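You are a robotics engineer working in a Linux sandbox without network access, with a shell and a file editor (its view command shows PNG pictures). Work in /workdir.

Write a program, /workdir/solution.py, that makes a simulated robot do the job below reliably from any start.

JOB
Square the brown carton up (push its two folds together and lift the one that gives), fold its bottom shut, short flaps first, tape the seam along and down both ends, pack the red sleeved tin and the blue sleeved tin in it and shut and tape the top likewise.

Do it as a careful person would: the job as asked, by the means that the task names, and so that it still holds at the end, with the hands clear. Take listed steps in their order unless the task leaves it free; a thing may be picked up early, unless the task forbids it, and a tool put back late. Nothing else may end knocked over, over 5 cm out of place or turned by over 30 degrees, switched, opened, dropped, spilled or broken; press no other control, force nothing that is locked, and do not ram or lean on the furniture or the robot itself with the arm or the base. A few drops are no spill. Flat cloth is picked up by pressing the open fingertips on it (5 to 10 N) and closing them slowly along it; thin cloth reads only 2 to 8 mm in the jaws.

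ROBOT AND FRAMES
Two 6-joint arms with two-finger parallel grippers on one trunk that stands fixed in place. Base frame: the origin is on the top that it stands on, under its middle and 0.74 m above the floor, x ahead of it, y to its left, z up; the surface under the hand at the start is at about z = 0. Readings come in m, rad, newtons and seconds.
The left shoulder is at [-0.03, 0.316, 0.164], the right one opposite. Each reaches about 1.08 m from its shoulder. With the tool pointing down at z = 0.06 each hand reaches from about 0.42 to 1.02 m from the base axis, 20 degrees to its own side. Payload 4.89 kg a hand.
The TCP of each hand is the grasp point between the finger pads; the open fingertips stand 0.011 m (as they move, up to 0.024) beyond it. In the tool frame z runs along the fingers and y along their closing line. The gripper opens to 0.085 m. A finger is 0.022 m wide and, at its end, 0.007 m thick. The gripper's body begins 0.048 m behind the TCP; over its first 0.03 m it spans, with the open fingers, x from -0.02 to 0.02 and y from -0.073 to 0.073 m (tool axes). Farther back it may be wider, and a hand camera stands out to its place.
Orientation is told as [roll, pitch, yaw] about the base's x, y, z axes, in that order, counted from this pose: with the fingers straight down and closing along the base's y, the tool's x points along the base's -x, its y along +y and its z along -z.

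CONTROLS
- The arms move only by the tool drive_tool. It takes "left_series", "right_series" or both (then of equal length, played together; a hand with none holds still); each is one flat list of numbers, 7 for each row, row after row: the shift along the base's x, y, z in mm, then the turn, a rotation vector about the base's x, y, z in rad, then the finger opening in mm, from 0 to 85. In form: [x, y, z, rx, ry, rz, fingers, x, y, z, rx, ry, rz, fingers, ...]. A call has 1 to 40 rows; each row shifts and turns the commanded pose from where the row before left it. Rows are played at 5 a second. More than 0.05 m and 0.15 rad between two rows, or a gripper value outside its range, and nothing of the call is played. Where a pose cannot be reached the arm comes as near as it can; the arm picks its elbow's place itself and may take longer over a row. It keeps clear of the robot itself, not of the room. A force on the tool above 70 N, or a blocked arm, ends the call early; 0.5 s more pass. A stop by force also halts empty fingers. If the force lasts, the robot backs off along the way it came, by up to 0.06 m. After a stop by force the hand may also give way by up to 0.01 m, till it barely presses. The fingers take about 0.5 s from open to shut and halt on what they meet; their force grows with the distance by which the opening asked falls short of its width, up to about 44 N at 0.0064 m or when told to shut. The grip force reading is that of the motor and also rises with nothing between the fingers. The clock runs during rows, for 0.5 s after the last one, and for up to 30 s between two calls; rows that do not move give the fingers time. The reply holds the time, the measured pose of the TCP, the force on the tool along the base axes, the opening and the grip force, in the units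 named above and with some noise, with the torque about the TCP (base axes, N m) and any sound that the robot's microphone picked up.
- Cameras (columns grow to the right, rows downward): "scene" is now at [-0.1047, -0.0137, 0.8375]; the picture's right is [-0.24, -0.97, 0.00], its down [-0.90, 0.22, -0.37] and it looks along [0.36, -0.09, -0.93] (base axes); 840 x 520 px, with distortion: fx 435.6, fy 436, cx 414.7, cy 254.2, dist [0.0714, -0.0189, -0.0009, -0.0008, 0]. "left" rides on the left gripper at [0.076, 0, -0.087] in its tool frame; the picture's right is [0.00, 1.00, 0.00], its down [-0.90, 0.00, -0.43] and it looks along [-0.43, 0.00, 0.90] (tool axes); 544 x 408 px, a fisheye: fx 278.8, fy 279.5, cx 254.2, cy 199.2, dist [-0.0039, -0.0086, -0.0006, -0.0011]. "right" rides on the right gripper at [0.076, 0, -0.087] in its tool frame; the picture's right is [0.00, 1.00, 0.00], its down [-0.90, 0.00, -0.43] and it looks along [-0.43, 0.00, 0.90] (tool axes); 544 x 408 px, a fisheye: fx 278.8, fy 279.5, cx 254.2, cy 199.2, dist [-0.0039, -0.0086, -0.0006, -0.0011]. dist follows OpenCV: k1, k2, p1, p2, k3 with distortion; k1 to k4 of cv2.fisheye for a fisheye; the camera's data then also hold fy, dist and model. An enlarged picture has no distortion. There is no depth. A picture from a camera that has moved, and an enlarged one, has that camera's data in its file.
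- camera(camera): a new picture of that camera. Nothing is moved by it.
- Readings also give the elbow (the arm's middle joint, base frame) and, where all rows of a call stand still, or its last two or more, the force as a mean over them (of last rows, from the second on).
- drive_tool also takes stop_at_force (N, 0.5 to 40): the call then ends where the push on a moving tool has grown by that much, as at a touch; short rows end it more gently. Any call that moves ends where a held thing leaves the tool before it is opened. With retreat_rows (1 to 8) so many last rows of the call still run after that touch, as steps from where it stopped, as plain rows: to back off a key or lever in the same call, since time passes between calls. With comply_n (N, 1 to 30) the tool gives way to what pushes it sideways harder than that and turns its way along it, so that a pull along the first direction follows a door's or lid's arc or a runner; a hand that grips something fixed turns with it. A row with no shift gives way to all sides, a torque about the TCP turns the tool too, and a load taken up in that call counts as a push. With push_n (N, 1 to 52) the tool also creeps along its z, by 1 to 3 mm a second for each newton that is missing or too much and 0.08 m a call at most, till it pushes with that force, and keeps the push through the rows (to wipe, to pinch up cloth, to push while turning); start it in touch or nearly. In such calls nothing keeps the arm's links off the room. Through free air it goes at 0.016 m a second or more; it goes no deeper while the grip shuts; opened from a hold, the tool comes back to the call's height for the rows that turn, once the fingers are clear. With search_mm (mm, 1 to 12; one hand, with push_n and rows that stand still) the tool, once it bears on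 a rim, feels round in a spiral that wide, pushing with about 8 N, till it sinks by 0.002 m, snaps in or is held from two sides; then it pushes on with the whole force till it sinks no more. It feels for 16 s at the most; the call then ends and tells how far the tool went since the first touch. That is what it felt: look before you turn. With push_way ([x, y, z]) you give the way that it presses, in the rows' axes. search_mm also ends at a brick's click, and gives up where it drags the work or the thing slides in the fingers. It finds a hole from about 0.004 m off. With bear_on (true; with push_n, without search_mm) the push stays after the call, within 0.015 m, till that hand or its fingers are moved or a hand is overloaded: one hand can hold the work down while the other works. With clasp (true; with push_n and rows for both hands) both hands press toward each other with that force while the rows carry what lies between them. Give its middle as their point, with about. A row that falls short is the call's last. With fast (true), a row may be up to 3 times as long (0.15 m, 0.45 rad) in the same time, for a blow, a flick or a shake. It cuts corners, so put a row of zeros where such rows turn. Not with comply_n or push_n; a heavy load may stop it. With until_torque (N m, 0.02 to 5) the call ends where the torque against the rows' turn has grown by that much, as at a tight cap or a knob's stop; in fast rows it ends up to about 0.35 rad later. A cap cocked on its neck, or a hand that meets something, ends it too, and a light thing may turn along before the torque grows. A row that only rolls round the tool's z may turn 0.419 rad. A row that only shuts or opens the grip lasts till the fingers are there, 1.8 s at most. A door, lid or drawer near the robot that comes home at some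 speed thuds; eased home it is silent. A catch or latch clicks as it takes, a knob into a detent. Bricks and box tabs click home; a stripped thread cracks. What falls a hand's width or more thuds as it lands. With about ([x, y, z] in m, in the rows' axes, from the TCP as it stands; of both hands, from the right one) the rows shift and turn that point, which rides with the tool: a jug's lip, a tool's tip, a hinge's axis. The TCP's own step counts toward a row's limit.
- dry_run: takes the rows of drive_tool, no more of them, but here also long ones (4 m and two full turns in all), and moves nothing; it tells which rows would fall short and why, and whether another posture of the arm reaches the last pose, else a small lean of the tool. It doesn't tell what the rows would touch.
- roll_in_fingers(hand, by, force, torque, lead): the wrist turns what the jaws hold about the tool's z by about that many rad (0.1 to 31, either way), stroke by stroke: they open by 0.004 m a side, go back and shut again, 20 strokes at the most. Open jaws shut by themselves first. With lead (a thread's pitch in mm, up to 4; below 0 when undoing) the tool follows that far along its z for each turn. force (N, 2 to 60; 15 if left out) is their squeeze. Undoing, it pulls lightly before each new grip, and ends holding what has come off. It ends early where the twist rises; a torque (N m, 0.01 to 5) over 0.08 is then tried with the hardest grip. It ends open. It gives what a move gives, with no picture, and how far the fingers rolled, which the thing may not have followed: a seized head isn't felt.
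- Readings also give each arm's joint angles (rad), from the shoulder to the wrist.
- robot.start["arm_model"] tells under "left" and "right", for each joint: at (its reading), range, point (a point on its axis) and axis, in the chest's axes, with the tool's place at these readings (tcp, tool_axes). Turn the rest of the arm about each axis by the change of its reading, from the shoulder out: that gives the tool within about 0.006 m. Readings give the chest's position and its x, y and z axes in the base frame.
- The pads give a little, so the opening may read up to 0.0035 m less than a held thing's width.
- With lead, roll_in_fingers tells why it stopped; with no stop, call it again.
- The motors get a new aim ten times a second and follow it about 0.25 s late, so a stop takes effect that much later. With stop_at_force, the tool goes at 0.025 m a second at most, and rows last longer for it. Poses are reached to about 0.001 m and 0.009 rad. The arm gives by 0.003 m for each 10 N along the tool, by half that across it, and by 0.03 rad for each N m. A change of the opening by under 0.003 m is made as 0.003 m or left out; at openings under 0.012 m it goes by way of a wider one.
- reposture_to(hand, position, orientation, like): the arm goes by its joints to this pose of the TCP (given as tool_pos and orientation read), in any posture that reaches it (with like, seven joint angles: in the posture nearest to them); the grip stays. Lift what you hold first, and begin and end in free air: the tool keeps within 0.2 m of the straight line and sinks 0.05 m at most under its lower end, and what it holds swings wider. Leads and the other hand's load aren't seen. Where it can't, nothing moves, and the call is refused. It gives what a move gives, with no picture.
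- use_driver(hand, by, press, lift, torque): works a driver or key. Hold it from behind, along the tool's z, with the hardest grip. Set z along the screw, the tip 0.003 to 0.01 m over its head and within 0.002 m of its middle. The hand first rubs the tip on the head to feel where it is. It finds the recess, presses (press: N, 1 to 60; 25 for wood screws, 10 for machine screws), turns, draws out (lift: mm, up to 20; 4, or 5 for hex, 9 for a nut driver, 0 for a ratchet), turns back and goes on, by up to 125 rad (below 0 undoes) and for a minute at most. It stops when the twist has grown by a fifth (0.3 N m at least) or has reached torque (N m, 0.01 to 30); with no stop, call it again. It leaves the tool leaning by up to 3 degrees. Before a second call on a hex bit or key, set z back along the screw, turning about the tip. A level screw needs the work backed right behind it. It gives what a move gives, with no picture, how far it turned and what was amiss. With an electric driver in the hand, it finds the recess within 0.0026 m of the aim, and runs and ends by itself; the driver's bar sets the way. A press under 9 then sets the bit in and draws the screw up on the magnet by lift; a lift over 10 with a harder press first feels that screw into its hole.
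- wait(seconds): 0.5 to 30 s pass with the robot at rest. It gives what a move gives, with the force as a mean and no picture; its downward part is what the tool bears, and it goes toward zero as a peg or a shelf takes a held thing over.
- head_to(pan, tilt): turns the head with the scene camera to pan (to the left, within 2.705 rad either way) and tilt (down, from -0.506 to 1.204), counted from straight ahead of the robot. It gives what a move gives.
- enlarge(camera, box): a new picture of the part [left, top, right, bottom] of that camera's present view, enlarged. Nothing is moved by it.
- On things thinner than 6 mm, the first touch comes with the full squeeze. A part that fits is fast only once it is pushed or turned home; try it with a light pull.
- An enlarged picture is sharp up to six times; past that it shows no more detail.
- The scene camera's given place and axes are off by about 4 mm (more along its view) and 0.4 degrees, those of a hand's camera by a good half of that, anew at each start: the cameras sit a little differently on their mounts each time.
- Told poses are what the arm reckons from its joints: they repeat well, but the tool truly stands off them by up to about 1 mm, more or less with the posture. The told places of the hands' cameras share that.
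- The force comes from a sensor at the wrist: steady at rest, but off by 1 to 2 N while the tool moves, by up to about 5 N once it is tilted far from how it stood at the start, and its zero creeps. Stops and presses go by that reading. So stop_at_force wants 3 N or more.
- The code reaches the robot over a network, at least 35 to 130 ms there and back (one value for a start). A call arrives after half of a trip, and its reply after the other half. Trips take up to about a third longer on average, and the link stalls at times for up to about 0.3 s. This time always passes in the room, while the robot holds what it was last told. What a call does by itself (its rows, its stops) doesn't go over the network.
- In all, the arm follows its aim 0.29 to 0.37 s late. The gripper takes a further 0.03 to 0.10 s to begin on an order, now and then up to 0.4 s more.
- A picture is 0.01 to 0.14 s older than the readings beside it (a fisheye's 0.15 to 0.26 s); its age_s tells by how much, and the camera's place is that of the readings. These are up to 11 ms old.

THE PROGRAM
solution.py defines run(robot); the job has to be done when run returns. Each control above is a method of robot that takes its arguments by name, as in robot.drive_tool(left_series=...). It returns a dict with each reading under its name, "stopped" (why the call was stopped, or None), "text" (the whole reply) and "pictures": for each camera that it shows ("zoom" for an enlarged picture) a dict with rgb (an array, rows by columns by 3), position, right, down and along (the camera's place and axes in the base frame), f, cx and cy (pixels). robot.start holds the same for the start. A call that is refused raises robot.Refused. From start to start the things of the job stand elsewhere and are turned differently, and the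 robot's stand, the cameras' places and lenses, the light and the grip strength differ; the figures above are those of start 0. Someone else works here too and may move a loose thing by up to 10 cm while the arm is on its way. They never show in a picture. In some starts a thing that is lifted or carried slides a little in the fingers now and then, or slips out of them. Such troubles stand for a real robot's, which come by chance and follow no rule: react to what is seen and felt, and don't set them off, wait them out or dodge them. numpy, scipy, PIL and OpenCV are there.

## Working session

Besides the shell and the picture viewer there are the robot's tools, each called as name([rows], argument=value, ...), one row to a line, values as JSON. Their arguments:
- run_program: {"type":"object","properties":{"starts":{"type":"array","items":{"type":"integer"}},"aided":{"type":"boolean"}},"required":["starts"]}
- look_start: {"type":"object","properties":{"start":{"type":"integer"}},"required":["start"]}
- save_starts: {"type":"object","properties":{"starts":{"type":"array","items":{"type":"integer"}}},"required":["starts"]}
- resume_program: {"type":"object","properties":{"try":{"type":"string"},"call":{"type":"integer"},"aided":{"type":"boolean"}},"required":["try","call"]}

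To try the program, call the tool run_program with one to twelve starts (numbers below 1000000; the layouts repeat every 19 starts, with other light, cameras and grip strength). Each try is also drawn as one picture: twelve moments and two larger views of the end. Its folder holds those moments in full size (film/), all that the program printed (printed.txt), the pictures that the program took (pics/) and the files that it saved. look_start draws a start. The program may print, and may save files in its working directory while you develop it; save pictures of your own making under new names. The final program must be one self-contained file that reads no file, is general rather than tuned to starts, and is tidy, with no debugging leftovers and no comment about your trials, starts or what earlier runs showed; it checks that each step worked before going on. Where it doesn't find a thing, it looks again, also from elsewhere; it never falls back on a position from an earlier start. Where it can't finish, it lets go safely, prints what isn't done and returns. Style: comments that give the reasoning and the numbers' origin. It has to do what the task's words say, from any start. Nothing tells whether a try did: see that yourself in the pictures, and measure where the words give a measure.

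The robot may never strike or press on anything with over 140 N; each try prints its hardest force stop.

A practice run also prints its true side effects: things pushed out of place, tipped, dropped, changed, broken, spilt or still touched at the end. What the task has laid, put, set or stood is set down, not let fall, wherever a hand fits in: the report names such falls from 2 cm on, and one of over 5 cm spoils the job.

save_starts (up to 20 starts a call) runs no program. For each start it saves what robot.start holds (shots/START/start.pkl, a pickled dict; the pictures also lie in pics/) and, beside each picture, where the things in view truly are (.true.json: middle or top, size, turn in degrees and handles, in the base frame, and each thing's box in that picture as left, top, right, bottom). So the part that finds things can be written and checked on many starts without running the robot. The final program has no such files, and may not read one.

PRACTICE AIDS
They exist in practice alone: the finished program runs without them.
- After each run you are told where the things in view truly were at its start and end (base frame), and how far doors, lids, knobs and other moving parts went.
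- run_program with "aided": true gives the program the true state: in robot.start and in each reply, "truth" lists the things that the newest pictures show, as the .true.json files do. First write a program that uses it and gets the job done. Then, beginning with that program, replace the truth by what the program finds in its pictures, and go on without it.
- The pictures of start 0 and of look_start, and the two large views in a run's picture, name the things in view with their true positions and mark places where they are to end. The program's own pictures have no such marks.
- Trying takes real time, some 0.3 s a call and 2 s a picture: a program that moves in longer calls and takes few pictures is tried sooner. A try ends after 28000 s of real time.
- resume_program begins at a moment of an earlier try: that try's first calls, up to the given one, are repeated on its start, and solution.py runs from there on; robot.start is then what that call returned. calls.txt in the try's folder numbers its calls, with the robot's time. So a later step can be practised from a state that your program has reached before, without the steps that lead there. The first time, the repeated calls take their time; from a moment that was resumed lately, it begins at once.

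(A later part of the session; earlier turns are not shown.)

View /workdir/v/a.png

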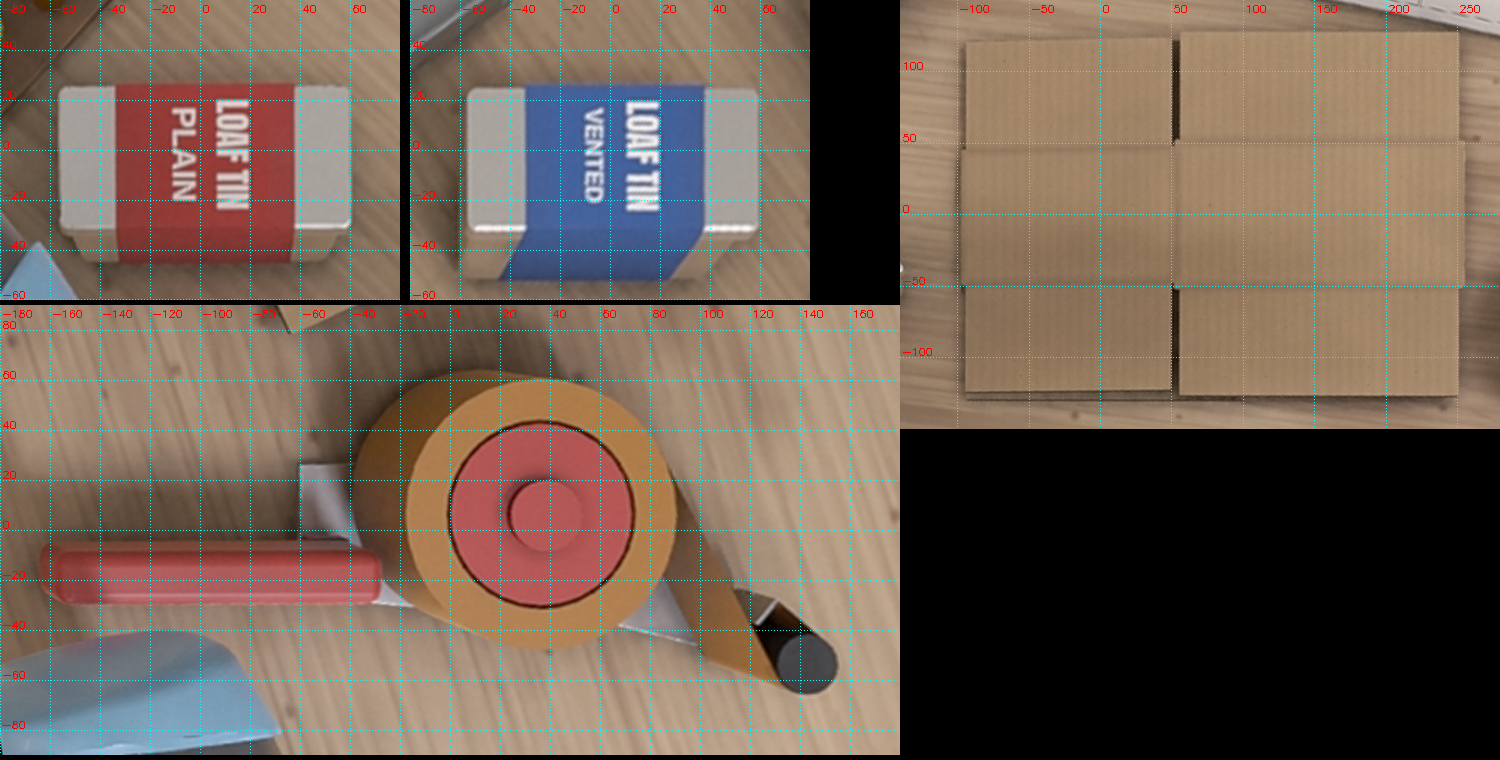

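```bash
cd /workdir; cat > src/d_see.py <<'E'
# ---------------------------------------------------------------------------------------- pictures

# Colours are handled as logarithms of red, green and blue. Differences of these do not change with
# the light's strength or cast. Each vector below weighs them into one quality.
LIGHT = np.array([1, 1, 1]) / 3
RED = np.array([1, -1.7, 0.7])      # about 1 more on sleeve and gun than on wood, card or tape
BLUE = np.array([-1, 0, 1])         # about 1.5 more on the blue sleeve, 0.5 more on anything grey
CONTRAST = np.array([LIGHT, [3, -3, 0], [0, -3, 3]])   # hue counts thrice, as it varies little in wood


class Picture:
    """A camera's picture. `shift` corrects the camera's place; the balls `hiding` mask the robot's own parts."""

    def __init__(self, data, hiding, shift=0 * Z):
        self.position = np.array(data["position"]) + shift
        self.rotation = np.column_stack([data["right"], data["down"], data["along"]])
        self.focal, self.centre = np.array([data["f"], data.get("fy", data["f"])]), np.array([data["cx"], data["cy"]])
        self.model, self.distortion = data.get("model"), data.get("dist")
        self.image = np.dstack([np.log(data["rgb"].astype(np.float32) + 8), np.ones(data["rgb"].shape[:2], np.float32)])
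        self.blurred = {}
        self.hide(hiding)

    def project(self, points):
        x, y, z = np.moveaxis(((points - self.position) @ self.rotation).astype(np.float32), -1, 0)
        if self.model == "fisheye":
            radius = np.hypot(x, y) + 1e-9
            angle = np.arctan2(radius, z)
            scale = angle * np.polyval([*self.distortion[3::-1], 1], angle ** 2) / radius
            x, y = x * scale, y * scale
        else:
            x, y = (np.clip(v / np.maximum(z, 0.01), -1.5, 1.5) for v in (x, y))
            if self.model:
                k1, k2, p1, p2, k3 = map(float, self.distortion)
                square = x * x + y * y
                scale = 1 + square * (k1 + square * (k2 + square * k3))
                x, y = (x * scale + 2 * p1 * x * y + p2 * (square + 2 * x * x),
                        y * scale + 2 * p2 * x * y + p1 * (square + 2 * y * y))
        return (np.stack([x, y], -1) * self.focal + self.centre).astype(np.float32)

    def hide(self, balls):
        """Mark what lies behind these balls as not seen."""
        seen = np.ascontiguousarray(self.image[..., 3])
        for *centre, radius in balls:
            sight = centre - self.position
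            if sight @ self.rotation[:, 2] > radius:
                across = axes(sight, self.rotation[:, 0])
                rim = [centre + radius * across @ [cos(angle), sin(angle), 0] for angle in range(0, 360, 30)]
                cv2.fillConvexPoly(seen, np.rint(self.project(np.array(rim))).astype(np.int32), 0)
        self.image[..., 3], self.blurred = seen, {}

    def sample(self, points, blur):
        """The colours at these points, smoothed over `blur` metres there, and how far each is seen (0 to 1)."""
        pixels = self.project(points).reshape(-1, 2)
        sigma = max(0.5, round(2 * blur * self.focal[0] / norm(points.reshape(-1, 3)[0] - self.position)) / 2)
        if sigma not in self.blurred:
            self.blurred[sigma] = cv2.GaussianBlur(self.image, (0, 0), sigma)
        rows = np.resize(pixels, (len(pixels) // 1000 + 1, 1000, 2))   # remap takes no very long rows
        values = cv2.remap(self.blurred[sigma], rows, None, cv2.INTER_LINEAR).reshape(-1, 4)[:len(pixels)]
        values = values.reshape(points.shape[:-1] + (4,))
        return values[..., :3], values[..., 3]


def step_of(colour, strength):
    """An edge with about this much more of a colour on its inside."""
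    return lambda inside, on, outside: (inside - outside) @ colour / strength


def any_step(inside, on, outside):
    return norm((inside - outside) @ CONTRAST.T) / 0.3


def dark_line(strength):
    return lambda inside, on, outside: (np.minimum(inside @ LIGHT, outside @ LIGHT) - on @ LIGHT) / strength


PIECE = 4   # samples to a piece of an edge; they are averaged first, which evens out wood grain and noise


def straight(a, b, outward, pieces):
    """An edge from a to b as sample points, and the direction across it."""
    share = ((np.arange(pieces * PIECE) + 0.5) / (pieces * PIECE)).reshape(pieces, PIECE, 1)
    points = np.array(a) * (1 - share) + np.array(b) * share
    return points, outward + 0 * points


def circle(middle, radius, pieces):
    angles = np.linspace(0, 360, pieces * PIECE, endpoint=False).reshape(pieces, PIECE, 1)
    outward = X * cos(angles) + Y * sin(angles)
    return middle + radius * outward, outward


def joined(*edges):
    return tuple(np.concatenate(part) for part in zip(*edges))


class Outline:
    """The edges by which a thing is known, in groups that each have their own look."""

    def __init__(self, *groups):
        self.groups = groups

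    def score(self, picture, frames, width, groups=None):
        """How well the edges are met (0 to 1) at each of the poses, probing `width` metres to either side."""
        total, count = np.zeros(len(frames)), 0
        for look, (points, outward) in self.groups[:groups]:
            probes = np.stack([points - width * outward, points, points + width * outward])
            for first in range(0, len(frames), 2000):
                colours, seen = picture.sample(apply(frames[first:first + 2000], probes.reshape(-1, 3)), width / 2)
                strength = np.maximum(look(*np.moveaxis(colours.reshape(-1, *probes.shape).mean(3), 1, 0)), 0)
                is_seen = seen.reshape(-1, *probes.shape[:3]).min((1, 3)) > 0.95
                # A piece that is out of sight counts a little: more than a missing one, less than one that is met.
                total[first:first + 2000] += np.where(is_seen, strength / (strength + 0.4), 0.25).sum(1)
            count += len(points)
        return total / count

    def refine(self, picture, frame, width, reach=(0, 0)):
        """The best pose near one, and its score. First all within `reach` (metres, degrees) are tried."""
        size = max(norm(points[..., :2]).max() for _, (points, _) in self.groups)

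        def best_of(shifts, turns):
            steps = np.array(list(product(shifts, shifts, turns)))
            frames = shifted(frame, steps)
            scores = self.score(picture, frames, width) - 1e-4 * norm(steps / (np.abs(steps).max(0) + 1e-9))
            return frames[scores.argmax()], scores.max(), not steps[scores.argmax()].any()

        frame = best_of(sweep(-reach[0], reach[0], width), sweep(-reach[1], reach[1], np.degrees(width / size)))[0]
        while True:
            for _ in range(6):
                frame, score, stays = best_of(np.array([-0.4, 0, 0.4]) * width, np.array([-0.4, 0, 0.4]) * np.degrees(width / size))
                if stays:
                    break
            if width * picture.focal[0] / norm(frame[:3, 3] - picture.position) < 2.2 or width < 0.002:
                return frame, score
            width *= 0.65

    def search(self, picture, points, pivots, yaws, width):
        """The best pose, and its score, of all that have one of the thing's `pivots` at one of the points."""
        if not len(points):
            return None, 0
        frames = np.array([placed(np.array(pivot), 0 * Z, turn(Z, yaw)) for pivot, yaw in product(pivots, yaws)])
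        frames = np.repeat(frames[None], len(points), 0)
        frames[..., :3, 3] += points[:, None]
        frames = frames.reshape(-1, 4, 4)
        frames = frames[np.argsort(-self.score(picture, frames, width, groups=1))[:3000]]
        frames, found = frames[np.argsort(-self.score(picture, frames, width))], []
        while len(frames) and len(found) < 4:
            found.append(self.refine(picture, frames[0], width))
            frames = frames[np.abs(frames - frames[0]).max((1, 2)) > 0.06]
        return max(found, key=lambda result: result[1])


def shifted(frame, steps):
    """A pose moved over the table by each step: x, y, and a turn about its own middle."""
    frames = np.repeat(frame[None], len(steps), 0)
    frames[:, :3, :3] = Rotation.from_rotvec(np.radians(steps[:, 2:]) * Z).as_matrix() @ frame[:3, :3]
    frames[:, :2, 3] += steps[:, :2]
    return frames


def tin_outline(colour):
    """The sleeve is 71 mm long. Of each side's upper and lower edge, one borders the colour, whichever way it is seen."""
    length, width, height, sleeve = *TIN[:2], 2 * TIN[2], 0.0355
    return Outline(
        (step_of(colour, 1), joined(*[straight([s * sleeve, -width, height], [s * sleeve, width, height], s * X, 3) for s in (1, -1)])),
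        (step_of(colour, 1), joined(*[straight([-sleeve, s * width, z], [sleeve, s * width, z], s * Y, 3) for s in (1, -1) for z in (0, height)])),
        (any_step, joined(*[straight([s * length, -width, height], [s * length, width, height], s * X, 2) for s in (1, -1)],
                          *[straight([e * sleeve, s * width, height], [e * length, s * width, height], s * Y, 1) for s in (1, -1) for e in (1, -1)])))


HUB = np.array([0.033, 0.0095, 0.054])
SLIT = np.array([0.052, 0.0875, 0.01])   # the middle of one slit between the flat carton's upper flaps


def gun_outline():
    """The red hub and handle, the roll's rim and the roller's black end."""
    return Outline(
        (step_of(RED, 0.7), circle(HUB, 0.037, 10)),
        (step_of(RED, 0.7), joined(*[straight([-0.148, HANDLE_LINE + s * 0.0105, z], [-0.035, HANDLE_LINE + s * 0.0105, z], s * Y, 4)
                                     for s in (1, -1) for z in (0.014, 0.044)])),
        (any_step, circle(HUB, 0.053, 10)),
        (step_of(-LIGHT, 0.7), circle(ROLLER * (X + Y) + Z * HUB[2], ROLLER_RADIUS, 4)))


def carton_outline():
    """The flat carton's slits, rim and creases. The slits lie off its middle, which tells the two folds apart."""
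    rim, crease, left, right = FLAT_HALF_WIDTH + 0.001, INNER[2], FIXED_FOLD + 0.003, GIVING_FOLD
    return Outline(
        (dark_line(0.4), joined(*[straight([SLIT[0], s * (crease + 0.003), SLIT[2]], [SLIT[0], s * (rim - 0.003), SLIT[2]], X, 3) for s in (1, -1)])),
        (any_step, joined(*[straight([left, s * rim, 0.007], [SLIT[0], s * rim, 0.011], s * Y, 4) for s in (1, -1)],
                          *[straight([SLIT[0], s * rim, 0.013], [right, s * rim, 0.012], s * Y, 5) for s in (1, -1)],
                          straight([left, -rim, 0.007], [left, rim, 0.007], -X, 7), straight([right, -rim, 0.012], [right, rim, 0.012], X, 7))),
        (dark_line(0.05), joined(*[straight([left, s * crease, 0.008], [right, s * crease, 0.014], Y, 4) for s in (1, -1)])))


# The leaflets are A3 sheets on stands that lean back. Their frame is at the middle of the lower edge.
LEAFLET_HALF_WIDTH, LEAFLET_LENGTH, LEAFLET_SLOPE = 0.21, 0.297, X * sin(27) + Z * cos(27)


def leaflet_outline():
    foot = Y * LEAFLET_HALF_WIDTH
    return Outline(
        (step_of(LIGHT + BLUE, 0.8), straight(-foot, foot, -X, 8)),
        (step_of(LIGHT + BLUE, 0.8), joined(*[straight(s * foot, s * foot + 0.12 * LEAFLET_SLOPE, s * Y, 3) for s in (1, -1)])))


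def leaflet_block(place):
    """The sheet with 2 cm behind it."""
    return place @ pose(0 * Z, axes(LEAFLET_SLOPE, X)) @ pose([0.01, 0, LEAFLET_LENGTH / 2]), np.array([0.01, LEAFLET_HALF_WIDTH, LEAFLET_LENGTH / 2])


OUTLINES = {"gun": gun_outline(), "red tin": tin_outline(RED), "blue tin": tin_outline(BLUE / 1.5), "carton": carton_outline()}
MAP_POINTS = np.insert(MAP_LOW + MAP_STEP * np.moveaxis(np.indices(MAP_SHAPE), 0, -1), 2, 0, -1)


def table_colour(colours, seen):
    """The wood's colour: the median of all that is brownish within the arms' reach."""
    return np.median(colours[(seen > 0.95) & (colours @ BLUE < -0.2) & (norm(MAP_POINTS - [0.3, -0.1, 0]) < 0.6)], 0)


def find(picture, name):
    """The best pose for a loose thing anywhere in a picture, and its score."""
    outline = OUTLINES[name]
    height = {"gun": HUB[2], "carton": SLIT[2]}.get(name, 2 * TIN[2])
    points = MAP_POINTS + height * Z
    colours, seen = picture.sample(points, 0.001)
    if name == "carton":   # a slit is much darker than the brown card on both sides of it
        closed = cv2.morphologyEx(colours, cv2.MORPH_CLOSE, np.ones((3, 3)))
        clue = ((closed - colours) @ LIGHT) * (norm((closed - table_colour(colours, seen)) @ CONTRAST.T) < 0.6)
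        pivots, yaws, width, least = (SLIT, SLIT * [1, -1, 1]), range(0, 360, 2), 0.005, 0.1
    else:
        clue = cv2.blur(colours @ (BLUE / 1.5 if name == "blue tin" else RED) * seen, (7, 7))
        pivots, yaws = ([HUB], range(0, 360, 5)) if name == "gun" else ([height * Z], range(0, 180, 10))
        width, least = 0.006, 0.35
    clue = np.where((seen > 0.95) & (points[..., 0] < 0.62), clue, 0).ravel()
    order = np.argsort(-clue)[:400]
    return outline.search(picture, points.reshape(-1, 3)[order[clue[order] > least]], pivots, yaws, width)


def find_leaflets(picture):
    outline, found = leaflet_outline(), []
    points = MAP_POINTS[(MAP_POINTS[..., 0] > 0.3) & (MAP_POINTS[..., 0] < 0.62)].reshape(-1, MAP_SHAPE[1], 3)[:, ::3].reshape(-1, 3)
    for _ in range(2):
        place, score = outline.search(picture, points, [0 * Z], range(-16, 17, 4), 0.006)
        found.append((place, score))
        points = points[np.abs(points[:, 1] - place[1, 3]) > 2 * LEAFLET_HALF_WIDTH]
    return found


def clutter_map(picture, places):
    """Each map cell's distance from anything but bare table and the loose things at these places."""
    colours, seen = picture.sample(MAP_POINTS, 0.002)
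    seen = seen > 0.95
    difference = colours - table_colour(colours, seen)
    # Shadows change the wood's lightness softly and its hue hardly; things differ in hue or have sharp edges.
    light = (colours @ LIGHT).astype(np.float32)
    sharp = cv2.morphologyEx(light, cv2.MORPH_GRADIENT, np.ones((3, 3)))
    strange = ((np.abs(difference @ BLUE) > 0.25) | (difference @ RED > 0.25) | (sharp > 0.4)) & seen
    shown = picture.project(MAP_POINTS)
    for name, place in places.items():
        for frame, half in blocks_of(name, place):
            hull = cv2.convexHull(picture.project(apply(frame, np.array(list(product((1, -1), repeat=3))) * (half + [0.014, 0.014, 0]))))
            covered = np.zeros(picture.image.shape[:2], np.uint8)
            cv2.fillConvexPoly(covered, np.rint(hull).astype(np.int32), 1)
            strange &= cv2.remap(covered, shown, None, cv2.INTER_NEAREST) == 0
    strange = cv2.morphologyEx(strange.astype(np.uint8), cv2.MORPH_OPEN, np.ones((2, 2)))
    count, labels, stats, _ = cv2.connectedComponentsWithStats(strange)
    strange = (stats[:, cv2.CC_STAT_AREA] > 12)[labels] & (labels > 0)   # smaller specks are knots in the wood
    nearest = distance_transform_edt(~seen, return_distances=False, return_indices=True)
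    return distance_transform_edt(~strange[tuple(nearest)]) * MAP_STEP   # what is hidden is taken to be like its surroundings


E
python - <<'E'
p='src/a_geo.py'; s=open(p).read()
s=s.replace("from scipy.optimize import least_squares\n","from scipy.ndimage import distance_transform_edt\n")
open(p,'w').write(s)
E
cat > dev/see.py <<'E'
# helpers for perception tests
import sys,glob,json,time,re,pickle
sys.path.insert(0,'/workdir/dev')
import numpy as np, cv2, xlib, lay
src=''.join(open('/workdir/src/'+f).read() for f in('a_geo.py','b_arm.py','c_things.py','d_see.py','e_job.py'))
S=type(sys)('S'); open('/tmp/SRC.py','w').write(src); exec(compile(src,'/tmp/SRC.py','exec'),S.__dict__)
np.set_printoptions(precision=3,suppress=True,linewidth=200)
def truth(r):
    T={}
    for l in open(r+'/truth.jsonl'):
        for t in json.loads(l)['truth']: T[t['name']]=t
    return T
def hiding(ql=None,qr=None):
    b=[S.Arm(h).body(np.array(q) if q is not None else S.FOLDED_BACK,0.085,S.NO_LOAD)[0] for h,q in(('left',ql),('right',qr))]
    return S.robot_balls(b)
def overlay(pic,rgb,outline,frame,col=(0,255,0)):
    for look,(pts,out) in outline.groups:
        for u in pic.project(S.apply(frame,pts.reshape(-1,3))): cv2.circle(rgb,(int(round(u[0]*4)),int(round(u[1]*4))),3,col,-1,cv2.LINE_AA,2)
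E
cat >> src/d_see.py <<'E'
def robot_balls(arms):
    """What of the robot can hide things from the scene camera: the arms' balls, a little enlarged, and the post."""
    post = [[*a + (b - a) * share, radius] for a, b, radius in zip(POST_FROM, POST_TO, POST_RADII) for share in sweep(0, 1, 0.03)]
    return np.vstack([*arms, post]) + [0, 0, 0, 0.012]


E
cat > /tmp/p3.py <<'E'
import sys; sys.path.insert(0,'/workdir/dev')
from see import *
ims=[]
for r in sorted(glob.glob('/workdir/runs/035*')):
    k=int(r.split('start')[-1])%19; th=lay.layout(k)[2]
    D=xlib.loadpic(r+'/pics/006_scene.png'); t0=time.time(); pic=S.Picture(D,hiding()); rgb=D['rgb'].copy(); out=''; places={}
    for n,tn,d in(('gun','red tape gun',0),('red tin','red sleeved tin',90),('blue tin','blue sleeved tin',90),('carton','brown carton',0)):
        f,sc=S.find(pic,n)
        if f is None: out+=' %s none'%n; continue
        places[n]=f; e=S.table_place(f)-np.array(th[tn])-[0,0,d]; e[2]=S.wrapped(e[2],180 if d else 360); out+=' | %s %.2f (%.0f %.0f %.1f)'%(n,sc,e[0]*1000,e[1]*1000,e[2]); overlay(pic,rgb,S.OUTLINES[n],f)
    for f,sc in S.find_leaflets(pic): out+=' | leaf %.2f %s'%(sc,S.table_place(f)); overlay(pic,rgb,S.leaflet_outline(),f,(255,0,0))
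    cl=S.clutter_map(pic,places); print(k,'%.1fs'%(time.time()-t0),out)
    rgb[pic.image[...,3]<0.5]//=2
    top=(np.exp(pic.sample(S.MAP_POINTS,0)[0])).clip(0,255).astype(np.uint8); top[cl==0]=top[cl==0]//2+np.array([0,0,120],np.uint8); top=cv2.resize(top[::-1,::-1],None,fx=520/190,fy=520/190)
    ims.append(cv2.resize(np.hstack([rgb,top])[...,::-1],None,fx=0.8,fy=0.8,interpolation=cv2.INTER_AREA))
cv2.imwrite('/workdir/v/a.png',np.vstack([ims[i] for i in(0,2,6)]))
E
OMP_NUM_THREADS=1 python /tmp/p3.py
```

```text
0 3.8s  | gun 0.55 (11 -2 -1.4) | red tin 0.51 (121 -625 -57.0) | blue tin 0.54 (7 -1 -1.0) | carton 0.50 (122 797 115.6) | leaf 0.71 [ 0.465 -0.328  0.   ] | leaf 0.68 [0.458 0.497 0.823]
1 3.2s  | gun 0.59 (3 -3 -1.4) | red tin 0.49 (53 -549 39.8) | blue tin 0.49 (1 -2 0.3) | carton 0.47 (-2 -3 0.6) | leaf 0.71 [ 0.484 -0.002 -4.823] | leaf 0.46 [0.503 0.685 0.   ]
2 3.0s  | gun 0.54 (9 16 1.3) | red tin 0.51 (100 -531 40.7) | blue tin 0.50 (4 5 0.0) | carton 0.59 (13 9 -0.4) | leaf 0.74 [ 0.509  0.055 -0.187] | leaf 0.52 [ 0.497 -0.72   0.635]
3 2.9s  | gun 0.60 (18 5 -0.7) | red tin 0.47 (186 -628 -8.1) | blue tin 0.49 (12 6 0.6) | carton 0.50 (158 665 109.0) | leaf 0.72 [ 0.515 -0.187  1.906] | leaf 0.57 [0.512 0.685 0.187]
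4 2.9s  | gun 0.54 (-1 -1 0.5) | red tin 0.44 (136 -543 71.8) | blue tin 0.59 (-3 0 -1.2) | carton 0.54 (124 741 46.4) | leaf 0.68 [ 0.475 -0.313  1.049] | leaf 0.62 [0.5   0.453 0.635]
5 2.9s  | gun 0.55 (5 -2 1.6) | red tin 0.53 (2 1 0.4) | blue tin 0.61 (3 0 -2.2) | carton 0.67 (4 1 -0.4) | leaf 0.67 [0.502 0.452 1.271] | leaf 0.65 [ 0.443 -0.36  -0.187]
6 3.8s  | gun 0.47 (-1 13 0.4) | red tin 0.44 (21 -515 -51.0) | blue tin 0.51 (-4 10 0.8) | carton 0.48 (337 594 -20.6) | leaf 0.71 [ 0.441 -0.406  1.681] | leaf 0.63 [0.452 0.411 0.187]
```

View /workdir/v/a.png

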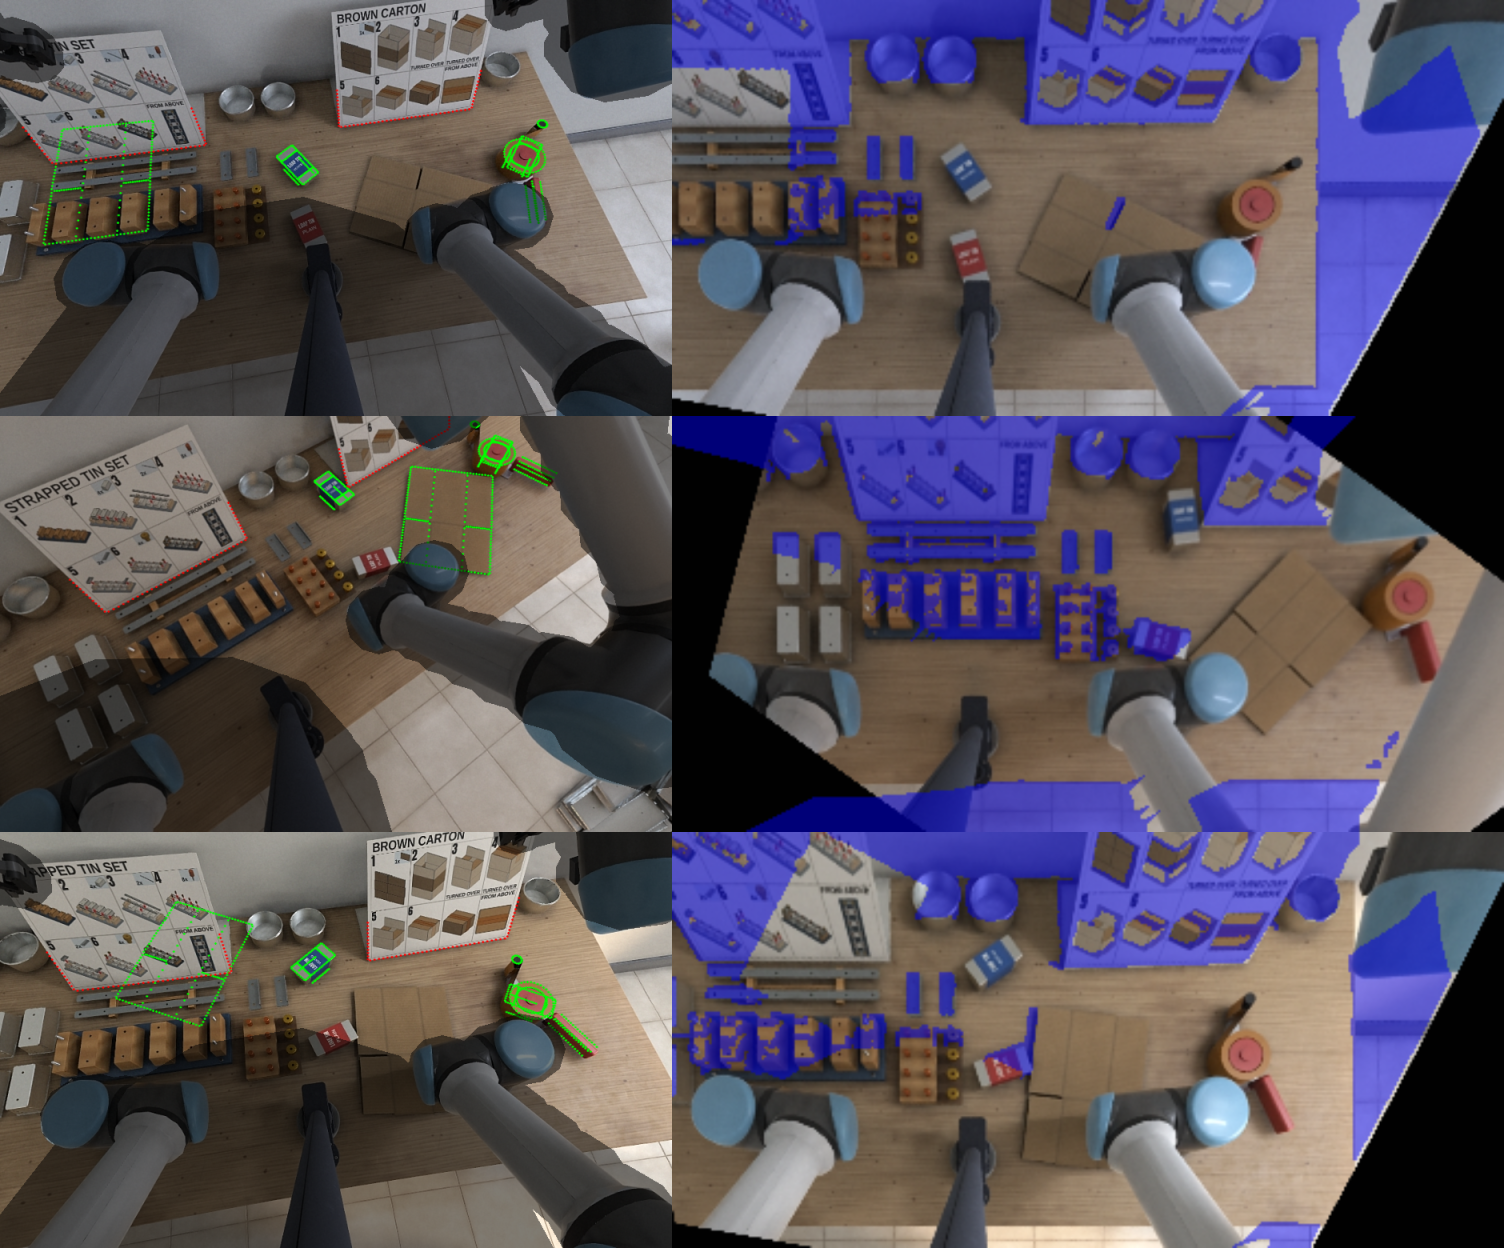

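```bash
cd /workdir; wc -l src/*.py dev/*.py; cat src/a_geo.py
```

```text
   181 src/a_geo.py
   342 src/b_arm.py
    87 src/c_things.py
   277 src/d_see.py
   663 src/e_job.py
    14 dev/build.py
    14 dev/draw.py
     2 dev/kin.py
    67 dev/kmock.py
    19 dev/lay.py
    22 dev/maps.py
    48 dev/mock.py
    20 dev/mont.py
    18 dev/see.py
    80 dev/stub.py
     8 dev/tops.py
   334 dev/xlib.py
  2196 total
"""Erect a flat carton, tape its bottom, pack two tins in it, and tape its top.

Lengths are in metres, design angles in degrees, joint angles in radians. A pose is a 4 x 4 matrix
in the base frame. The file goes from geometry over the arms and the cameras to the job's steps.
"""
from contextlib import contextmanager, suppress
from itertools import product

import cv2
import numpy as np
from scipy.ndimage import distance_transform_edt
from scipy.spatial.transform import Rotation

X, Y, Z = np.eye(3)


class Trouble(Exception):
    """A step did not do what it should have done."""


# --------------------------------------------------------------------------------------- geometry

def sin(angle):
    return np.sin(np.radians(angle))


def cos(angle):
    return np.cos(np.radians(angle))


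def dot(a, b):
    return (a * b).sum(-1)


def norm(v):
    return np.linalg.norm(v, axis=-1)


def unit(v):
    return v / np.asarray(norm(v))[..., None]


def turn(axis, angle):
    return Rotation.from_rotvec(axis * np.radians(angle)).as_matrix()


def axes(z, x):
    """The rotation whose z axis is z and whose x axis is as near to x as it can be."""
    z = unit(z)
    x = unit(x - z * (x @ z))
    return np.column_stack([x, np.cross(z, x), z])


def pose(point, rotation=np.eye(3)):
    result = np.eye(4)
    result[:3, :3], result[:3, 3] = rotation, point
    return result


def on_table(x, y, yaw):
    return pose([x, y, 0], turn(Z, yaw))


def table_place(frame):
    """x, y and yaw of a pose."""
    return np.array([frame[0, 3], frame[1, 3], np.degrees(np.arctan2(frame[1, 0], frame[0, 0]))])


def placed(local, point, rotation):
    """The pose with this rotation that has its own point `local` at `point`."""
    return pose(point - rotation @ local, rotation)


def raised(frame, height):
    return pose(Z * height) @ frame


def drawn_back(tool, distance):
    return tool @ pose(-Z * distance)


def inverse(frame):
    return np.linalg.inv(frame)


def apply(frames, points):
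    """Points (n x 3, or one) given in one pose or in a stack of poses, in the base frame."""
    points = np.asarray(points, float)
    origin = frames[..., None, :3, 3] if points.ndim > 1 else frames[..., :3, 3]
    return points @ np.swapaxes(frames[..., :3, :3], -1, -2) + origin


def twist(a, b):
    return Rotation.from_matrix(b[:3, :3] @ a[:3, :3].T).as_rotvec()


def apart(a, b):
    """Distance and angle (rad) between two poses."""
    return norm(b[:3, 3] - a[:3, 3]), norm(twist(a, b))


def blend(a, b, share):
    return pose(a[:3, 3] + (b[:3, 3] - a[:3, 3]) * share,
                Rotation.from_rotvec(twist(a, b) * share).as_matrix() @ a[:3, :3])


def wrapped(angle, period=360):
    return (angle + period / 2) % period - period / 2


def sweep(first, last, step):
    """Both ends and even steps of at most `step` between them."""
    return np.linspace(first, last, int(np.ceil(abs(last - first) / step)) + 1)


def segment_distance(a, b, c, d):
    """Least distance between the segments a-b and c-d."""
    u, v, w = b - a, d - c, a - c
    uu, uv, vv, uw, vw = dot(u, u) + 1e-12, dot(u, v), dot(v, v) + 1e-12, dot(u, w), dot(v, w)
    s = np.clip((uv * vw - vv * uw) / (uu * vv - uv * uv + 1e-14), 0, 1)
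    t = np.clip((uv * s + vw) / vv, 0, 1)
    s = np.clip((uv * t - uw) / uu, 0, 1)
    return norm(w + s[..., None] * u - t[..., None] * v)


def block_distance(points, frame, half):
    """Distance of points from a block given by its middle's pose and half sizes; below 0 inside."""
    outside = np.abs((points - frame[:3, 3]) @ frame[:3, :3]) - half
    return norm(np.maximum(outside, 0)) + np.minimum(outside.max(-1), 0)


def ball_distance(balls, others):
    """For each set of balls (n x k x 4: centre, radius), its least distance from the other balls."""
    flat, others = balls.reshape(-1, 4), others.reshape(-1, 4)
    a, b = flat[:, :3], others[:, :3]
    gaps = np.sqrt(np.maximum(dot(a, a)[:, None] + dot(b, b) - 2 * a @ b.T, 0)) - others[:, 3]
    return (gaps.min(1) - flat[:, 3]).reshape(len(balls), -1).min(1)


def find_path(clearance, start, goal, spread, margin):
    """Corners of a path between two points of a configuration space, by two random trees.

    clearance maps points to the room left there. The path keeps `margin`, except near its ends,
    which may be tighter; `spread` is the scale of each coordinate.
    """
    ends = clearance(np.array([start, goal]))

    def length(step):
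        return norm(step / spread)

    def is_free(a, b):
        points = np.linspace(a, b, int(length(b - a) / 0.05) + 2)
        ramp = np.minimum(ends[0] + 0.02 * length(points - start), ends[1] + 0.02 * length(points - goal))
        return (clearance(points) > np.minimum(margin, ramp - 0.002)).all()

    def nearest(tree, point):
        return tree[length(np.array([branch[-1] for branch in tree]) - point).argmin()]

    if is_free(start, goal):
        return [start, goal]
    chance = np.random.default_rng(0)
    trees = [[start]], [[goal]]
    for count in range(3000):
        grown, other = trees[count % 2], trees[1 - count % 2]
        point = start + (goal - start) * chance.random() + chance.normal(0, spread)
        branch = nearest(grown, point)
        point = branch[-1] + (point - branch[-1]) * min(1, 0.7 / length(point - branch[-1]))
        if not is_free(branch[-1], point):
            continue
        grown.append(branch + [point])
        rest = nearest(other, point)
        if is_free(point, rest[-1]):
            path = (grown[-1] + rest[::-1])[::-1 if count % 2 else 1]
            corners, at = [start], 0
            while at < len(path) - 1:
                at = next(k for k in range(len(path) - 1, at, -1) if k == at + 1 or is_free(path[at], path[k]))
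                corners.append(path[at])
            return corners
    raise Trouble("no free way")
```

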